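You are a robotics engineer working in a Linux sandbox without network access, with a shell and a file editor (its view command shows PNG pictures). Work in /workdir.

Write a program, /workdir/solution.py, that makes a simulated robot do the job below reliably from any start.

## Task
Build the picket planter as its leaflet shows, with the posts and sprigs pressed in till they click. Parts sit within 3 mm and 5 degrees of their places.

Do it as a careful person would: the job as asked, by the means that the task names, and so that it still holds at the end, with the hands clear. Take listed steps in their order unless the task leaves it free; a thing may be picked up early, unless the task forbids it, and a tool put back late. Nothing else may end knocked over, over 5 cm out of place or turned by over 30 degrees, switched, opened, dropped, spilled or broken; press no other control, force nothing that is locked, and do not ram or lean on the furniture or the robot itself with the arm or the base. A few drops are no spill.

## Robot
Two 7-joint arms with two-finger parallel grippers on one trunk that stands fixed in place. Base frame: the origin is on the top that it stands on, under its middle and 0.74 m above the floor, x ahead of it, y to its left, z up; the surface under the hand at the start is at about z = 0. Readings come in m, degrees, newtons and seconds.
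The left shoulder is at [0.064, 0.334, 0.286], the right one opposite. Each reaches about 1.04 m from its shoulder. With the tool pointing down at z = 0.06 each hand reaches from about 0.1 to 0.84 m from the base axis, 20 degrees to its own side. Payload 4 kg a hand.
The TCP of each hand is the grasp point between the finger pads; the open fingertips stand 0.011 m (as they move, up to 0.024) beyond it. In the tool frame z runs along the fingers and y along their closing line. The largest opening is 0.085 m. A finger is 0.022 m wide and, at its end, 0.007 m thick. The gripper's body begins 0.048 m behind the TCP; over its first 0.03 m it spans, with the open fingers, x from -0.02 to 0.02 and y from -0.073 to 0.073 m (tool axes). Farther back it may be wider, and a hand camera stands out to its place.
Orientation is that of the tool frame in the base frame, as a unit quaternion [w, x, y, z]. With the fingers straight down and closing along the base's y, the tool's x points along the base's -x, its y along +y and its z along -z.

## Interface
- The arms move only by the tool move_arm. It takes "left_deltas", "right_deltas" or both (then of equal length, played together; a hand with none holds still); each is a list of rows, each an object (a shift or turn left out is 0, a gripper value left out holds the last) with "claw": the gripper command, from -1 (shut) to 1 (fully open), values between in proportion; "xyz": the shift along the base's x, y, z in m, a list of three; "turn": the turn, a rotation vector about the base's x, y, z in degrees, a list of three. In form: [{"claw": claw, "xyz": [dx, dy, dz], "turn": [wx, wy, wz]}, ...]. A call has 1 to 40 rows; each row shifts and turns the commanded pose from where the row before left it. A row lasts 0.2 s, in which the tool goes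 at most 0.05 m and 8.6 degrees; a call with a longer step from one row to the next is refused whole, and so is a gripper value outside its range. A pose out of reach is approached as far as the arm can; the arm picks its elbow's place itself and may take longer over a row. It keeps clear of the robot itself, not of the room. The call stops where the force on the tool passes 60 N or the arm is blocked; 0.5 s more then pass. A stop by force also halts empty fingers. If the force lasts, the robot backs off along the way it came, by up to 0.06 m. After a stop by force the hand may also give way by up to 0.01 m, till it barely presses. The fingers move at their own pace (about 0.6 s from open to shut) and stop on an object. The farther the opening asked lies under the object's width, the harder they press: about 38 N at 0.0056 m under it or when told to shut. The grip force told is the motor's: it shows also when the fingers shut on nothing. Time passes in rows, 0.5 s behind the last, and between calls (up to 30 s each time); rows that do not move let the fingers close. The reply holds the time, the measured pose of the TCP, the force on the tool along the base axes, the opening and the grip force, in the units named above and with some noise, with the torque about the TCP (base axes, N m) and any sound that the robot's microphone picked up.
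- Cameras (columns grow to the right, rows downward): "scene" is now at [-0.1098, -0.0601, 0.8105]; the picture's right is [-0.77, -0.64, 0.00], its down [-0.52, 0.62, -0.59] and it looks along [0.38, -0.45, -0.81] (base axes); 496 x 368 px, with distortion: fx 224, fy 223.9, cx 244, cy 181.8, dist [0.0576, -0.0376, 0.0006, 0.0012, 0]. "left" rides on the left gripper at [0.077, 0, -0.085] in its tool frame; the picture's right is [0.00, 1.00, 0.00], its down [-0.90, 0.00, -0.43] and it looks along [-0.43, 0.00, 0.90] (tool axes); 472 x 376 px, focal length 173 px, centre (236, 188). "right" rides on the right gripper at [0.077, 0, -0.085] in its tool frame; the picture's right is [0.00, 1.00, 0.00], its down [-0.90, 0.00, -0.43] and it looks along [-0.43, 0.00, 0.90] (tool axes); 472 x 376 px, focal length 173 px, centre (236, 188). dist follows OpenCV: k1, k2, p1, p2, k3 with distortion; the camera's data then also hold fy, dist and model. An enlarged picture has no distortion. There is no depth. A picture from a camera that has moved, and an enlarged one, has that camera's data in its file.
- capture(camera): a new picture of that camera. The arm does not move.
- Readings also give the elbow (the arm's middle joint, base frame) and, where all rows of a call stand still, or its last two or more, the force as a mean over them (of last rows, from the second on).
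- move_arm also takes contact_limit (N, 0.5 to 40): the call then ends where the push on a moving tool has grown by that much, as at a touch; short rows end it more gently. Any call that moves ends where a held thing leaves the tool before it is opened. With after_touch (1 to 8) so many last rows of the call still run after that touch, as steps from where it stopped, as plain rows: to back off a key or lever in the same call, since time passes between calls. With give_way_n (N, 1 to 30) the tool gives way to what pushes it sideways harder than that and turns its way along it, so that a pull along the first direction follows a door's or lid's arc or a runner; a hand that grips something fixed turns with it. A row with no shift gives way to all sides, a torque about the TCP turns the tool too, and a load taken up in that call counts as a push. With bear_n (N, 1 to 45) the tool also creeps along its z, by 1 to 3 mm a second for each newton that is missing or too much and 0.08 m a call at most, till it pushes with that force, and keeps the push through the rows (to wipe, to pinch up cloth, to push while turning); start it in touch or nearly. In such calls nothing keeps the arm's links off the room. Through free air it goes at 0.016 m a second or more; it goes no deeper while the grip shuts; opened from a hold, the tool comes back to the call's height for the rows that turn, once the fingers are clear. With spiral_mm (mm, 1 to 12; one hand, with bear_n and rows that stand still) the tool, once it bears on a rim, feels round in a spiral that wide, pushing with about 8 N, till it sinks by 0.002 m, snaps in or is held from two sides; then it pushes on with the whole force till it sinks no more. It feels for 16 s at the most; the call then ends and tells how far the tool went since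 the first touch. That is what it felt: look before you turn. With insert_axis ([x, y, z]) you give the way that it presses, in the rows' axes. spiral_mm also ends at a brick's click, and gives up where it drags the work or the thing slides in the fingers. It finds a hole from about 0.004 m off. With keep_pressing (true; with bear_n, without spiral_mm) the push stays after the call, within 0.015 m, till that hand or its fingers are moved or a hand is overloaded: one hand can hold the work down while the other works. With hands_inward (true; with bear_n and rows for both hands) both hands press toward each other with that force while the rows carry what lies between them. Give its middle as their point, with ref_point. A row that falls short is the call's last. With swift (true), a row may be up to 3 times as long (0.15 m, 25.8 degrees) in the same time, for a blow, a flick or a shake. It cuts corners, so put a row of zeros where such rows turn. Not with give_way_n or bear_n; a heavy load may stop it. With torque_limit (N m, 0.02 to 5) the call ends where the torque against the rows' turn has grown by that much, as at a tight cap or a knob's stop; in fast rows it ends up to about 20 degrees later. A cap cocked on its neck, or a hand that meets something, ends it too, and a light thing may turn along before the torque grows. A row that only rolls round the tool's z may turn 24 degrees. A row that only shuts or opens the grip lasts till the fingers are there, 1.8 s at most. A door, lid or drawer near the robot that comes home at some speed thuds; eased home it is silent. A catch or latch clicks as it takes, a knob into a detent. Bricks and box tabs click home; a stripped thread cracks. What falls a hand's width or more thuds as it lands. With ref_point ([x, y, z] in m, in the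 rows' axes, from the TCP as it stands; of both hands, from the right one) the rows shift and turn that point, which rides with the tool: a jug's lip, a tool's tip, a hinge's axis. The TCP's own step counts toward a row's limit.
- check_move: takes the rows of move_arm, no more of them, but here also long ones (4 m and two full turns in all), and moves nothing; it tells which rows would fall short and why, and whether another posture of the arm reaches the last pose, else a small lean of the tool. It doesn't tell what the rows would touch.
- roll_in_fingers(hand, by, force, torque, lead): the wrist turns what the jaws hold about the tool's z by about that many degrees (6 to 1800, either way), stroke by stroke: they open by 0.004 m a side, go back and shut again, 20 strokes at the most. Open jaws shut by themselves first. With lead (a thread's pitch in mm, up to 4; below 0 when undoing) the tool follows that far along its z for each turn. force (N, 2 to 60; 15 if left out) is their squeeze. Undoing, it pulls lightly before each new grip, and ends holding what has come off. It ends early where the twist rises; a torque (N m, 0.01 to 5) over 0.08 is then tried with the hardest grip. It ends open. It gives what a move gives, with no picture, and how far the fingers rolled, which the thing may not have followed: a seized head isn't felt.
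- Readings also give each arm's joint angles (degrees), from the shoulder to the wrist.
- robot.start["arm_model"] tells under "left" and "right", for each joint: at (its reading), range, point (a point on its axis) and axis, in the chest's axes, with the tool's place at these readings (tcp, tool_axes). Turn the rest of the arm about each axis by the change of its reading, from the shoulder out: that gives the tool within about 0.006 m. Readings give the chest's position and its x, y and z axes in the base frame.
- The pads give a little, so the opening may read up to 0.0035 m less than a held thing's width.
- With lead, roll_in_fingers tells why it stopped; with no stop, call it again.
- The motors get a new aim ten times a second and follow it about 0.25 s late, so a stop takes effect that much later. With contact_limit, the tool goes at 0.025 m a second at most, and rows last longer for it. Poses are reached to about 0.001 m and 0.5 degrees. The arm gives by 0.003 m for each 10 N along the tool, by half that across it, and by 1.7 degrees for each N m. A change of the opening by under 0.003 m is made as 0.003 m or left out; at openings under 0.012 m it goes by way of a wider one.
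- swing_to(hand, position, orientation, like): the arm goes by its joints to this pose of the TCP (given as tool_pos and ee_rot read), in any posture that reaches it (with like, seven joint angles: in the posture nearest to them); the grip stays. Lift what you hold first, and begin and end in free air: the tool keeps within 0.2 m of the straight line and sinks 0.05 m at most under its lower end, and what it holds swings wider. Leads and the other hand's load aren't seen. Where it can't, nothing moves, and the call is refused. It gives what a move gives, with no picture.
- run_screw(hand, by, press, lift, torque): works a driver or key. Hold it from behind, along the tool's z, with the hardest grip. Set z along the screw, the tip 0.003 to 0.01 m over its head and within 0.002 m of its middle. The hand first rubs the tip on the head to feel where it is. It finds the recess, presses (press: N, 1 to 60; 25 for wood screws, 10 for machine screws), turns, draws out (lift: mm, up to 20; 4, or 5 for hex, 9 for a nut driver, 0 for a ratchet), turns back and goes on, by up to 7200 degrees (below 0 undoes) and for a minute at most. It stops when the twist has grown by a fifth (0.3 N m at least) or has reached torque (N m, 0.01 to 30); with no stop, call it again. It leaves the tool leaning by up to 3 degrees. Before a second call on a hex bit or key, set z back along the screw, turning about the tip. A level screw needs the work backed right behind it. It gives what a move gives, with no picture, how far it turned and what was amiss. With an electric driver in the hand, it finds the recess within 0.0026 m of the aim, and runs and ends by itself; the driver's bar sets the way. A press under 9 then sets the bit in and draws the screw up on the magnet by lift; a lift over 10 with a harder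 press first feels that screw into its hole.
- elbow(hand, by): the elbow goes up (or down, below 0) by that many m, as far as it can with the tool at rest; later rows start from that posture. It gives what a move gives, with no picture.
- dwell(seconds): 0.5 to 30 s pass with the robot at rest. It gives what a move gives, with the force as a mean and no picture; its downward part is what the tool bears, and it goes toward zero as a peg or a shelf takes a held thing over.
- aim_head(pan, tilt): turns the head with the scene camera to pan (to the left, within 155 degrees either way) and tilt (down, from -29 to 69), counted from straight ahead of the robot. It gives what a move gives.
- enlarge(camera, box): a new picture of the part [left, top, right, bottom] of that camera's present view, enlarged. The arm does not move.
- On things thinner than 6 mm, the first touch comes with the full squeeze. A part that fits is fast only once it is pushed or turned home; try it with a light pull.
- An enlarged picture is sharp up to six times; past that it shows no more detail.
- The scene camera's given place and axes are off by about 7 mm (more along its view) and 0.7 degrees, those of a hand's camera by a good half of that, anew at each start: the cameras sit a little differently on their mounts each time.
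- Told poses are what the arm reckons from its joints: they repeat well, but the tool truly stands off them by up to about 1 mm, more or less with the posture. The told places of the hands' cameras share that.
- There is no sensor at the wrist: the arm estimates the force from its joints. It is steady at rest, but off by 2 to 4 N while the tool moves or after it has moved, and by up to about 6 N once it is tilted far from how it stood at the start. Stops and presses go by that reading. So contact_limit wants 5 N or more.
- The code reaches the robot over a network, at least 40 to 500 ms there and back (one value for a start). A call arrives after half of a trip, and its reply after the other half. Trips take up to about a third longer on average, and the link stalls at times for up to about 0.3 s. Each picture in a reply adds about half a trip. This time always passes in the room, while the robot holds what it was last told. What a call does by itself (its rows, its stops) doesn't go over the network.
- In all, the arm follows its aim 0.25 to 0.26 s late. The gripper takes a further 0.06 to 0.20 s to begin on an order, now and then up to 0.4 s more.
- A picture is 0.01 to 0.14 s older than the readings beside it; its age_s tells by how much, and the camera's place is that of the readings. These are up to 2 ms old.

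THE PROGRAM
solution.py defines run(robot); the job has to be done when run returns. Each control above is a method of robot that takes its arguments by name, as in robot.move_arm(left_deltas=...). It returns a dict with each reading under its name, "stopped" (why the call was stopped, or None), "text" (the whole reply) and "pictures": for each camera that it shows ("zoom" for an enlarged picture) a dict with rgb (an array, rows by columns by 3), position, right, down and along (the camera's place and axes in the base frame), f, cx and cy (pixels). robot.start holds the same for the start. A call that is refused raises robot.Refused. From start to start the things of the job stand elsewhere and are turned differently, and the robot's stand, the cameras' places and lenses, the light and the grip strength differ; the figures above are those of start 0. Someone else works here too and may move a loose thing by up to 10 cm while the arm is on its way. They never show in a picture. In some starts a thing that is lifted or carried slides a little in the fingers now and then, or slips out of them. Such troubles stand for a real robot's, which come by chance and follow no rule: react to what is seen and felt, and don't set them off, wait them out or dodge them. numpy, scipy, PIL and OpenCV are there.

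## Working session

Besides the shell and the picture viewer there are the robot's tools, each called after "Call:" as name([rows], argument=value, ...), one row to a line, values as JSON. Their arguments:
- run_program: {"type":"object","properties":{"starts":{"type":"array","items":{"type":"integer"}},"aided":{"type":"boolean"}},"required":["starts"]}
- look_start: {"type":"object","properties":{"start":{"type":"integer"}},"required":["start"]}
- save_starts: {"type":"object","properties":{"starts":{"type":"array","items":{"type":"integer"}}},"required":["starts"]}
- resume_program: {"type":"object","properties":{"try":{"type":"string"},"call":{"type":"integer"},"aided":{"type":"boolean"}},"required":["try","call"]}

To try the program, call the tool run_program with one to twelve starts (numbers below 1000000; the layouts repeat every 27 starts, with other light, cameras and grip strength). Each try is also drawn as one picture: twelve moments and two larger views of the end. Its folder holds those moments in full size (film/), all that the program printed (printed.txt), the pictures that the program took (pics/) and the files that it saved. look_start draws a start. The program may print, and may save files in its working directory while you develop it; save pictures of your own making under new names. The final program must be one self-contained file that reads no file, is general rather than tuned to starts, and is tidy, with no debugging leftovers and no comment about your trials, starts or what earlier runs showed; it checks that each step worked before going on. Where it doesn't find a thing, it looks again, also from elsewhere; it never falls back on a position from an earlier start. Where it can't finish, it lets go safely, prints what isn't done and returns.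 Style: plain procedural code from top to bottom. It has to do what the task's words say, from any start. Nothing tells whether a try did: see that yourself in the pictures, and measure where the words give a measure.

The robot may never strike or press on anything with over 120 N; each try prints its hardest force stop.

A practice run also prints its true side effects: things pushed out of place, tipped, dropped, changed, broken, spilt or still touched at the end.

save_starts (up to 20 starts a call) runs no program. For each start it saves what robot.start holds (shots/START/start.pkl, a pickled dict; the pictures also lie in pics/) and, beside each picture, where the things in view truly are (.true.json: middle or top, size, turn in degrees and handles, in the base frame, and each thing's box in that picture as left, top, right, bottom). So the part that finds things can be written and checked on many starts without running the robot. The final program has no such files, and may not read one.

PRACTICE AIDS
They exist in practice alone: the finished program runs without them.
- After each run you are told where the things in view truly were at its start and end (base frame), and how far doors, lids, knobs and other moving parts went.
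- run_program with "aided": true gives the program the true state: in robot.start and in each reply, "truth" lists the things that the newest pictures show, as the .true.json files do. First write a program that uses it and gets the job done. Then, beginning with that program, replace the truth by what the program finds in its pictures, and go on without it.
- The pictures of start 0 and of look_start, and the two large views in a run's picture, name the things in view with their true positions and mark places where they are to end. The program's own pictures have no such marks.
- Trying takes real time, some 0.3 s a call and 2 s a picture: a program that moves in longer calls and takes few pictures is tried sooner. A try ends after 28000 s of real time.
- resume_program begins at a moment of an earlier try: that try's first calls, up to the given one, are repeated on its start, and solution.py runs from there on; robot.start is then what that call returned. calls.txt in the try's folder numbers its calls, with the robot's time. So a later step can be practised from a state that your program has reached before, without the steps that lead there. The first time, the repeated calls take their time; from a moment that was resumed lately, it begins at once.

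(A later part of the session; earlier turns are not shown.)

View /workdir/v/a.png

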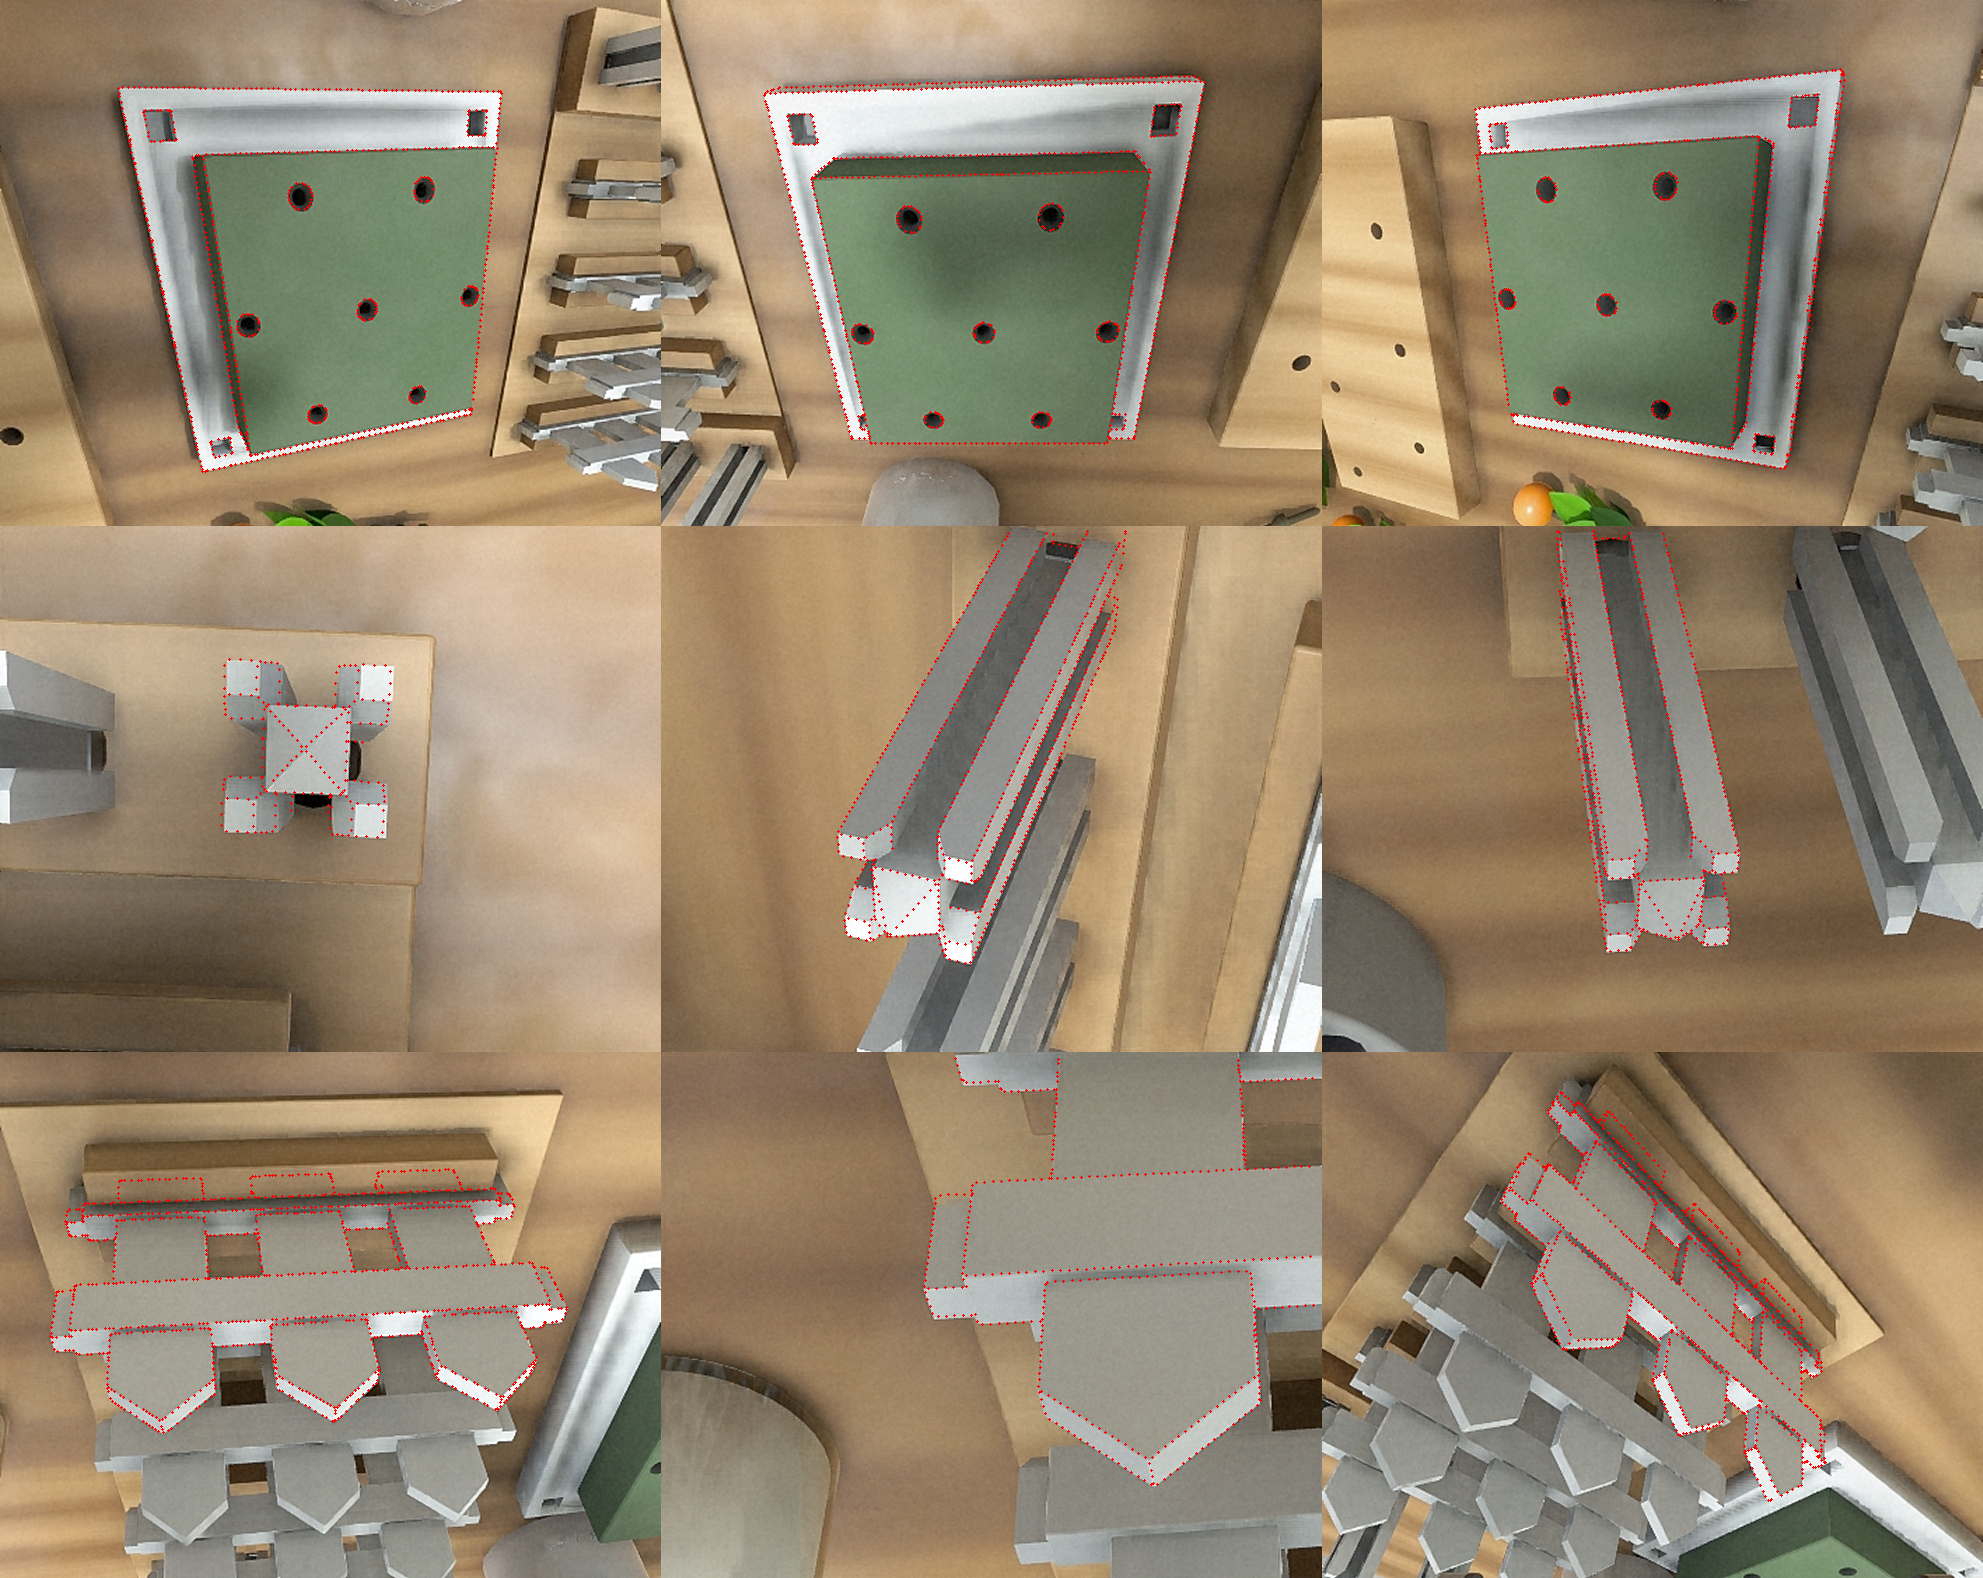

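```bash
cd /workdir && ls && ls parts exp runs && wc -l parts/*.py exp/*.py && cat build.sh && cat parts/00_head.py parts/10_kin.py
```

```text
__pycache__
build.sh
exp
fk0.py
lay.py
lib.py
mont.py
ortho0.py
parts
pics
runs
shapes_p.py
sheet.py
shots
solution.py
start0
t_cal.py
t_grip.py
t_kin.py
t_room.py
t_shape.py
v
exp:
base.py
e1.py
e2.py
e3.py
e4.py
e5.py
patch.py

parts:
00_head.py
10_kin.py
20_clear.py
30_move.py
40_cam.py
44_fit.py
50_room.py

runs:
002_start1
004_start0
005_start0
006_start0
007_start0
008_start0
009_start0
010_start0
011_start0
011_start13
012_start0
   77 parts/00_head.py
   83 parts/10_kin.py
  192 parts/20_clear.py
  107 parts/30_move.py
  133 parts/40_cam.py
  217 parts/44_fit.py
   29 parts/50_room.py
   22 exp/base.py
   51 exp/e1.py
   34 exp/e2.py
   17 exp/e3.py
   25 exp/e4.py
   22 exp/e5.py
    5 exp/patch.py
 1014 total
#!/bin/bash
# usage: build.sh [experiment file]
cd /workdir
cat parts/*.py > lib.py
if [ -n "$1" ]; then cat lib.py "$@" > solution.py; else cp lib.py solution.py; fi
python3 -m py_compile solution.py
"""Builds the picket planter: four posts, four fence panels, then seven sprigs."""
import itertools

import cv2
import numpy as np
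from scipy import ndimage
from scipy.optimize import least_squares
from scipy.spatial import ConvexHull
from scipy.spatial.transform import Rotation

HANDS = ("left", "right")
OTHER = {"left": "right", "right": "left"}
X, Y, Z = np.eye(3)
DOWN = np.diag([-1.0, 1.0, -1.0])


class Trouble(Exception):
    """A step did not work; the message says what was seen or felt."""


# ---------------------------------------------------------------- poses (4 x 4 matrices)

def unit(v):
    v = np.asarray(v, float)
    return v / np.maximum(np.linalg.norm(v, axis=-1, keepdims=True), 1e-12)


def pose(place=(0, 0, 0), rot=np.eye(3)):
    out = np.eye(4)
    out[:3, :3], out[:3, 3] = rot, place
    return out


def turn(axis, degrees):
    return Rotation.from_rotvec(np.multiply(axis, degrees), degrees=True).as_matrix()


def turned(axis, degrees):
    return pose(rot=turn(axis, degrees))


def inverse(frame):
    return pose(-frame[:3, :3].T @ frame[:3, 3], frame[:3, :3].T)


def carry(frame, points):
    return np.asarray(points, float) @ frame[:3, :3].T + frame[:3, 3]


def shifted(frame, by):
    return pose(frame[:3, 3] + by, frame[:3, :3])


def nudged(frame, step):
    """The frame, shifted (m) and turned (rad) about its own axes."""
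    return frame @ pose(step[:3], Rotation.from_rotvec(step[3:]).as_matrix())


def rotation_between(rot_from, rot_to):
    return Rotation.from_matrix(rot_to @ rot_from.T).as_rotvec(degrees=True)


def axes_along(z, x_hint):
    z = unit(z)
    if np.linalg.norm(np.cross(z, x_hint)) < 1e-3:
        x_hint = np.roll(x_hint, 1)
    y = unit(np.cross(z, x_hint))
    return np.column_stack([np.cross(y, z), y, z])


def heading(vector):
    return np.degrees(np.arctan2(vector[1], vector[0]))


def angle_between(a, b):
    return np.degrees(np.arccos(np.clip(unit(a) @ unit(b), -1, 1)))


# ---------------------------------------------------------------- arm kinematics

def read_arm(model, chest):
    """The arm's model, brought to the posture with all joints at zero."""
    arm = {"points": np.array(model["point"]) + chest, "axes": unit(model["axis"]),
           "tool": pose(np.array(model["tcp"]) + chest, Rotation.from_matrix(np.array(model["tool_axes"]).T).as_matrix()),
           "low": np.array(model["range"])[:, 0], "high": np.array(model["range"])[:, 1]}
    tool, points, axes = forward(arm, -np.array([model["at"]]))
    arm.update(tool=tool[0], points=points[0], axes=axes[0])
    return arm


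def forward(arm, joints):
    """Tool poses, joint points and joint axes for rows of joint angles."""
    angles = np.radians(joints)
    count = len(angles)
    rot, shift = np.tile(np.eye(3), (count, 1, 1)), np.zeros((count, 3))
    points, axes = np.empty((count, 7, 3)), np.empty((count, 7, 3))
    sine, versine = np.sin(angles), 1 - np.cos(angles)
    for j, (point, (x, y, z)) in enumerate(zip(arm["points"], arm["axes"])):
        points[:, j], axes[:, j] = rot @ point + shift, rot @ arm["axes"][j]
        cross = np.array([[0, -z, y], [z, 0, -x], [-y, x, 0]])
        rot = rot @ (np.eye(3) + sine[:, j, None, None] * cross + versine[:, j, None, None] * (cross @ cross))
        shift = points[:, j] - rot @ point
    tool = np.tile(np.eye(4), (count, 1, 1))
    tool[:, :3, :3], tool[:, :3, 3] = rot @ arm["tool"][:3, :3], rot @ arm["tool"][:3, 3] + shift
    return tool, points, axes


def settle(arm, joints, targets, rounds=4):
    """The nearest joint angles that give the target poses, and which rows got there."""
    joints = np.array(joints, float)
    for k in range(rounds + 1):
        tool, points, axes = forward(arm, joints)
        twist = 0.5 * np.cross(tool[:, :3, :3], targets[..., :3, :3], axisa=-2, axisb=-2).sum(-2)
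        error = np.hstack([targets[..., :3, 3] - tool[:, :3, 3], 0.3 * twist])
        if k == rounds:
            return joints, np.linalg.norm(error, axis=1) < 4e-4
        slopes = np.concatenate([np.cross(axes, tool[:, None, :3, 3] - points), 0.3 * axes], axis=2)
        weights = np.linalg.solve(slopes.transpose(0, 2, 1) @ slopes + 1e-5 * np.eye(6), error[..., None])
        joints += np.clip(np.degrees(slopes @ weights)[..., 0], -15, 15)


def spin_matrices(axis, angles):
    return Rotation.from_rotvec(np.outer(angles, axis)).as_matrix()


def postures(arm, target, swivels=24):
    """Joint angles that reach a pose: the elbow all round its circle, with both shoulder and wrist flips."""
    points = arm["points"]
    shoulder = np.array([points[0, 0], points[0, 1], points[1, 2]])
    upper, fore = points[3, 2] - points[1, 2], points[5, 2] - points[3, 2]
    span = target[:3, 3] - (arm["tool"][2, 3] - points[5, 2]) * target[:3, 2] - shoulder
    length = np.linalg.norm(span)
    if not upper - fore + 0.1 < length < upper + fore - 0.001:
        return np.empty((0, 7))
    along = (upper ** 2 - fore ** 2 + length ** 2) / (2 * length)
    frame = axes_along(span, Z)
    around = np.arange(swivels) * 2 * np.pi / swivels
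    ring = np.sqrt(upper ** 2 - along ** 2) * np.column_stack([np.cos(around), np.sin(around)])
    elbow = np.column_stack([ring, np.full(swivels, along)]) @ frame.T
    q1, q2 = np.arctan2(elbow[:, 1], elbow[:, 0]), np.arccos(np.clip(elbow[:, 2] / upper, -1, 1))
    rot = spin_matrices(Z, q1) @ spin_matrices(Y, q2)
    forearm = np.einsum("nji,nj->ni", rot, span - elbow)
    q3, q4 = np.arctan2(forearm[:, 1], forearm[:, 0]), np.arccos(np.clip(forearm[:, 2] / fore, -1, 1))
    rot = rot @ spin_matrices(Z, q3) @ spin_matrices(Y, q4)
    wrist = rot.transpose(0, 2, 1) @ target[:3, :3] @ arm["tool"][:3, :3].T
    q5, q6 = np.arctan2(wrist[:, 1, 2], wrist[:, 0, 2]), np.arccos(np.clip(wrist[:, 2, 2], -1, 1))
    q7 = np.arctan2(wrist[:, 2, 1], -wrist[:, 2, 0])
    joints = np.degrees(np.column_stack([q1, q2, q3, q4, q5, q6, q7]))
    joints = np.vstack([joints, joints * [1, 1, 1, 1, 1, -1, 1] + [0, 0, 0, 0, 180, 0, 180]])
    joints = np.vstack([joints, joints * [1, -1, 1, 1, 1, 1, 1] + [180, 0, 180, 0, 0, 0, 0]])
    joints = (joints * np.sign(arm["axes"].sum(1)) + 180) % 360 - 180
    joints = joints[joint_room(arm, joints) > 0]
    joints, reached = settle(arm, joints, target)
    return joints[reached & (joint_room(arm, joints) > 0)]


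def joint_room(arm, joints):
    """Degrees left to the nearest joint limit."""
    return np.minimum(joints - arm["low"], arm["high"] - joints).min(-1)
```

```bash
cd /workdir && cat parts/20_clear.py parts/30_move.py
```

```text
# ---------------------------------------------------------------- keeping clear
# A solid is (frame, half sizes, radius): a box with rounded edges. The robot is a set of balls (x, y, z, radius).

LINK_BALLS = [(1, 3, share, 0.06) for share in (0.22, 0.38, 0.54, 0.7, 0.85)] + [(3, 5, 0, 0.072)] \
    + [(3, 5, share, 0.054) for share in (0.2, 0.4, 0.6, 0.8)] + [(3, 5, 1, 0.062)]
UPPER_ARM = 5
WRIST_BALLS = np.array([[0, 0, -0.255, 0.052], [0, 0, -0.21, 0.044], [0, 0, -0.17, 0.043], [0, 0, -0.135, 0.043],
                        [0, 0, -0.1, 0.043], [0.055, 0.025, -0.153, 0.028], [0.055, -0.025, -0.153, 0.028],
                        [0.077, 0, -0.098, 0.024], [-0.04, 0, -0.103, 0.032]])
JOINT_LEVERS = np.array([0.7, 0.8, 0.45, 0.6, 0.3, 0.4, 0.1])
FULL_OPENING = 0.085


def box(frame, half, radius=0.0):
    return frame, np.array(half, float), radius


def slab(low, high):
    return box(pose(np.add(low, high) / 2), np.subtract(high, low) / 2)


def rod(start, end, radius):
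    span = np.subtract(end, start)
    return box(pose(np.add(start, end) / 2, axes_along(span + 1e-9, X)), (0, 0, np.linalg.norm(span) / 2), radius)


def gaps(balls, solids):
    """Distance from each ball to the nearest solid; below zero where they overlap."""
    nearest = np.full(balls.shape[:-1], 9.0)
    for frame, half, radius in solids:
        beyond = np.abs((balls[..., :3] - frame[:3, 3]) @ frame[:3, :3]) - half
        outside = np.maximum(beyond, 0)
        inside = np.minimum(np.maximum(np.maximum(beyond[..., 0], beyond[..., 1]), beyond[..., 2]), 0)
        nearest = np.minimum(nearest, np.sqrt(np.einsum("...i,...i", outside, outside)) + inside - radius)
    return nearest - balls[..., 3]


def fingertip(opening):
    """How far the fingertips stand beyond the TCP."""
    return 0.0245 - 0.0135 * (opening / FULL_OPENING) ** 2.3


def finger_balls(opening):
    """The fingers and their linkage, in the tool frame."""
    half, tip = opening / 2, fingertip(opening)
    balls = [(x, half + 0.0035, tip - 0.0035, 0.0036) for x in (-0.0076, 0, 0.0076)]
    balls += [(x, half + 0.0065, tip - z, 0.0068) for x in (-0.0046, 0.0046) for z in (0.012, 0.02, 0.028, 0.036)]
    pivot, palm = np.array([half + 0.008, tip - 0.043]), np.array([0.013, -0.075])
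    balls += [(x, *(pivot + share * (palm - pivot)), 0.008) for x in (-0.011, 0, 0.011) for share in (0, 0.2, 0.4)]
    joint, knuckle = np.array([half + 0.026, tip - 0.051]), np.array([0.056 + 0.2 * half, -0.066 - 0.5 * half])
    balls += [(x, *(joint + share * (knuckle - joint)), 0.009) for x in (-0.006, 0.006) for share in (0, 0.33, 0.67, 1)]
    balls += [(0, 0.015, -0.068, 0.023)]
    return np.vstack([balls, np.multiply(balls, [1, -1, 1, 1])])


def rough_finger_balls(opening):
    half = opening / 2
    return np.array([(0, side * y, z, r) for side in (-1, 1) for y, z, r in
                     ((half + 0.004, 0.006, 0.02), (half + 0.016, -0.025, 0.026), (0.042, -0.065, 0.032))])


def place_balls(frames, balls):
    """Balls given in a frame, for one frame or a stack of them."""
    places = balls[:, :3] @ np.swapaxes(frames[..., :3, :3], -1, -2) + frames[..., None, :3, 3]
    return np.concatenate([places, np.broadcast_to(balls[:, 3:], places.shape[:-1] + (1,))], -1)


def arm_balls(arm, joints, tool_balls):
    tool, points, _ = forward(arm, joints)
    links = np.stack([np.column_stack([points[:, a] + share * (points[:, b] - points[:, a]), np.full(len(tool), r)])
                      for a, b, share, r in LINK_BALLS], 1)
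    return np.concatenate([links, place_balls(tool, np.vstack([WRIST_BALLS, tool_balls]))], 1)


def column(arm):
    x, y, z = arm["points"][0, 0], arm["points"][0, 1], arm["points"][1, 2]
    return [rod((x, y, 0), (x, y, z - 0.07), 0.05), rod((x, y, z - 0.03), (x, y, z), 0.068)]


def arm_gaps(arm, joints, tool_balls, solids):
    """For each posture, the arm's least distance to the solids and to itself."""
    balls = arm_balls(arm, joints, tool_balls)
    upper, hand = balls[:, :UPPER_ARM - 1], balls[:, len(LINK_BALLS):]
    own = np.linalg.norm(upper[:, :, None, :3] - hand[:, None, :, :3], axis=-1) - upper[:, :, None, 3] - hand[:, None, :, 3]
    return np.min([gaps(balls, solids).min(1), gaps(balls[:, UPPER_ARM:], column(arm)).min(1), own.min((1, 2))], 0)


def arm_solids(arm, joints, tool_balls):
    """An arm at rest, as an obstacle."""
    balls = arm_balls(arm, np.array([joints]), tool_balls)[0]
    links = [rod(balls[0, :3], balls[UPPER_ARM, :3], 0.06), rod(balls[UPPER_ARM, :3], balls[len(LINK_BALLS) - 1, :3], 0.054)]
    rest = np.vstack([balls[UPPER_ARM], balls[len(LINK_BALLS) - 1:]])
    return column(arm) + links + [box(pose(b[:3]), (0, 0, 0), b[3]) for b in rest]


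def joint_line(start, end, spacing=0.025):
    count = int(np.radians(np.abs(end - start)) @ JOINT_LEVERS / spacing) + 2
    return np.linspace(start, end, count)


def find_way(arm, start, goal, tool_balls, solids, rng, wanted=0.025):
    """Postures that lead from start to goal in clear, straight joint moves; None if no way is found."""
    ends = np.array([start, goal])
    end_gaps = np.minimum(arm_gaps(arm, ends, tool_balls, solids) - 0.003, wanted)

    def passable(joints):
        away = np.radians(np.abs(joints[:, None] - ends)) @ JOINT_LEVERS
        return arm_gaps(arm, joints, tool_balls, solids) >= np.minimum(end_gaps + 0.06 * away, wanted).min(1)

    def free(a, b):
        line = joint_line(a, b)
        return passable(line[2::5]).all() and passable(line).all() if len(line) > 12 else passable(line).all()

    def reach_out(tree, target):
        nodes = np.array([node for node, _ in tree])
        near = int(np.argmin(np.abs(nodes - target) @ JOINT_LEVERS))
        line = joint_line(nodes[near], target)[:70]
        blocked = np.flatnonzero(~passable(line))
        last = len(line) - 1 if len(blocked) == 0 else blocked[0] - 2
        if last < 1:
            return False
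        tree.append((line[last], near))
        return np.allclose(line[last], target)

    def branch(tree):
        way, index = [], len(tree) - 1
        while index is not None:
            way.append(tree[index][0])
            index = tree[index][1]
        return way

    if free(start, goal):
        return [goal]
    trees = [[(start, None)], [(goal, None)]]
    for attempt in range(700):
        grown, other = trees[attempt % 2], trees[1 - attempt % 2]
        spread = 12 + 0.15 * attempt
        target = start + rng.uniform(0, 1, 7) * (goal - start) + rng.normal(0, spread, 7)
        size = len(grown)
        reach_out(grown, np.clip(target, arm["low"] + 8, arm["high"] - 8))
        if len(grown) == size:
            continue
        while True:
            size = len(other)
            if reach_out(other, grown[-1][0]):
                return shorten(branch(trees[0])[::-1] + branch(trees[1])[1:], free, rng)[1:]
            if len(other) == size:
                break
    return None


def shorten(way, free, rng):
    for _ in range(12):
        if len(way) > 2:
            k = int(rng.integers(1, len(way) - 1))
            middle = (way[k - 1] + way[k + 1]) / 2
            if free(way[k - 1], way[k + 1]):
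                del way[k]
            elif free(way[k - 1], (way[k] + middle) / 2) and free((way[k] + middle) / 2, way[k + 1]):
                way[k] = (way[k] + middle) / 2
    return way


def tool_line(start, end, spacing=0.02, degrees=5):
    """Tool poses on the straight way from start to end, without the start."""
    shift, spin = end[:3, 3] - start[:3, 3], rotation_between(start[:3, :3], end[:3, :3])
    count = max(1, int(np.ceil(np.linalg.norm(shift) / spacing)), int(np.ceil(np.linalg.norm(spin) / degrees)))
    return [pose(start[:3, 3] + shift * k / count, turn(spin, k / count) @ start[:3, :3]) for k in range(1, count + 1)]


def rate_postures(arm, poses, solids, tool_balls=np.empty((0, 4))):
    """Postures at the first pose from which the tool can go straight through the others, best first.

    Gives the postures and their merits: 1 where there is ample room to joint limits and obstacles all the way."""
    joints = postures(arm, poses[0])
    first, merit = joints, np.ones(len(joints))
    for target in [poses[0]] + [p for a, b in zip(poses, poses[1:]) for p in tool_line(a, b, 0.045, 12)]:
        if len(joints) == 0:
            break
        before = joints
        joints, reached = settle(arm, joints, target, 3)
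        bent = np.minimum((joints[:, 3] - 10) / 15, (arm["high"][3] - joints[:, 3] - 1) / 6)
        limits = np.minimum(joints - arm["low"], arm["high"] - joints)[:, [0, 1, 2, 4, 5, 6]].min(1)
        merit = np.min([merit, bent, (limits - 3) / 12, arm_gaps(arm, joints, tool_balls, solids) / 0.03], 0)
        keep = reached & (merit > 0) & (np.abs(joints - before).max(1) < 30)
        first, joints, merit = first[keep], joints[keep], merit[keep]
    elbows = forward(arm, first)[1][:, 3, 2]
    merit = merit - 0.6 * (0.71 - elbows)
    order = np.argsort(-merit)
    return first[order], merit[order]


# ---------------------------------------------------------------- moving

def command(job, control, **arguments):
    """Calls one of the robot's controls and keeps its readings."""
    reply = getattr(job["robot"], control)(**arguments)
    job["readings"].update({key: value for key, value in reply.items() if key.startswith(HANDS)})
    return reply


def tool_pose(job, hand):
    w, x, y, z = job["readings"][hand + "_ee_rot"]
    return pose(job["readings"][hand + "_tool_pos"], Rotation.from_quat([x, y, z, w]).as_matrix())


def joint_angles(job, hand):
    return np.array(job["readings"][hand + "_joint angles"], float)


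def opening(job, hand):
    return job["readings"][hand + "_opening"]


def carried_balls(job, hand):
    """The fingers and what they hold, roughly, in the tool frame."""
    balls = rough_finger_balls(opening(job, hand))
    held = job["held"][hand]
    return balls if held is None else np.vstack([balls, place_balls(held["grip"], part_balls(held["kind"]))])


def other_arm(job, hand):
    other = OTHER[hand]
    return arm_solids(job["arms"][other], joint_angles(job, other), carried_balls(job, other))


def swing_once(job, hand, joints):
    target = forward(job["arms"][hand], joints[None])[0][0]
    x, y, z, w = Rotation.from_matrix(target[:3, :3]).as_quat().tolist()
    reply = command(job, "swing_to", hand=hand, position=target[:3, 3].tolist(), orientation=[w, x, y, z], like=joints.tolist())
    job["aim"][hand] = tool_pose(job, hand) if reply["stopped"] else target
    if reply["stopped"]:
        raise Trouble(f"the {hand} arm was stopped on its way: {reply['stopped']}")


def swing_pieces(arm, start, end):
    """Splits a joint move so that the tool stays near the straight line in each piece."""
    places = forward(arm, np.linspace(start, end, 11))[0][:, :3, 3]
    stray = np.linalg.norm(places - np.linspace(places[0], places[-1], 11), axis=1).max()
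    if stray < 0.12 and places[:, 2].min() > min(places[0, 2], places[-1, 2]) - 0.03:
        return [end]
    middle = (start + end) / 2
    return swing_pieces(arm, start, middle) + swing_pieces(arm, middle, end)


def swing(job, hand, goals):
    """Takes the arm, on a clear way, to the first of these postures that it can get to."""
    arm, solids = job["arms"][hand], obstacles(job) + other_arm(job, hand)
    for goal in goals:
        way = find_way(arm, joint_angles(job, hand), goal, carried_balls(job, hand), solids, job["rng"])
        if way is None:
            continue
        try:
            for corner in way:
                for joints in swing_pieces(arm, joint_angles(job, hand), corner):
                    swing_once(job, hand, joints)
            return
        except job["robot"].Refused as refusal:
            print('   swing refused', hand, refusal, joint_angles(job, hand), joints.round(1))  # DEBUG
            continue
    raise Trouble(f"the {hand} arm found no clear way")


def ranked_postures(job, hand, poses, solids=None):
    """Postures for going through the poses, the best and nearest first."""
    if solids is None:
        solids = obstacles(job) + other_arm(job, hand)
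    joints, merit = rate_postures(job["arms"][hand], poses, solids)
    order = np.argsort(np.abs(joints - joint_angles(job, hand)).sum(1) / 1500 - merit)
    return joints[order], merit[order]


def go_to(job, hand, poses, solids=None):
    """Swings to the first pose, in a posture that suits the poses after it."""
    joints, _ = ranked_postures(job, hand, poses, solids)
    swing(job, hand, joints[:5])


def glide(job, hand, target, step=0.03, claw=None, **options):
    """Moves the tool straight to a pose."""
    start = job["aim"][hand]
    count = min(40, len(tool_line(start, target, step, 6)))
    row = {"xyz": ((target[:3, 3] - start[:3, 3]) / count).tolist(),
           "turn": (rotation_between(start[:3, :3], target[:3, :3]) / count).tolist()}
    if claw is not None:
        row["claw"] = claw
    reply = command(job, "move_arm", **{hand + "_deltas": [row] * count}, **options)
    job["aim"][hand] = tool_pose(job, hand) if reply["stopped"] else target
    return reply


def claw_for(width):
    return float(np.clip(2 * width / FULL_OPENING - 1, -1, 1))


def set_fingers(job, hand, width):
    return command(job, "move_arm", **{hand + "_deltas": [{"claw": claw_for(width)}]})
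```

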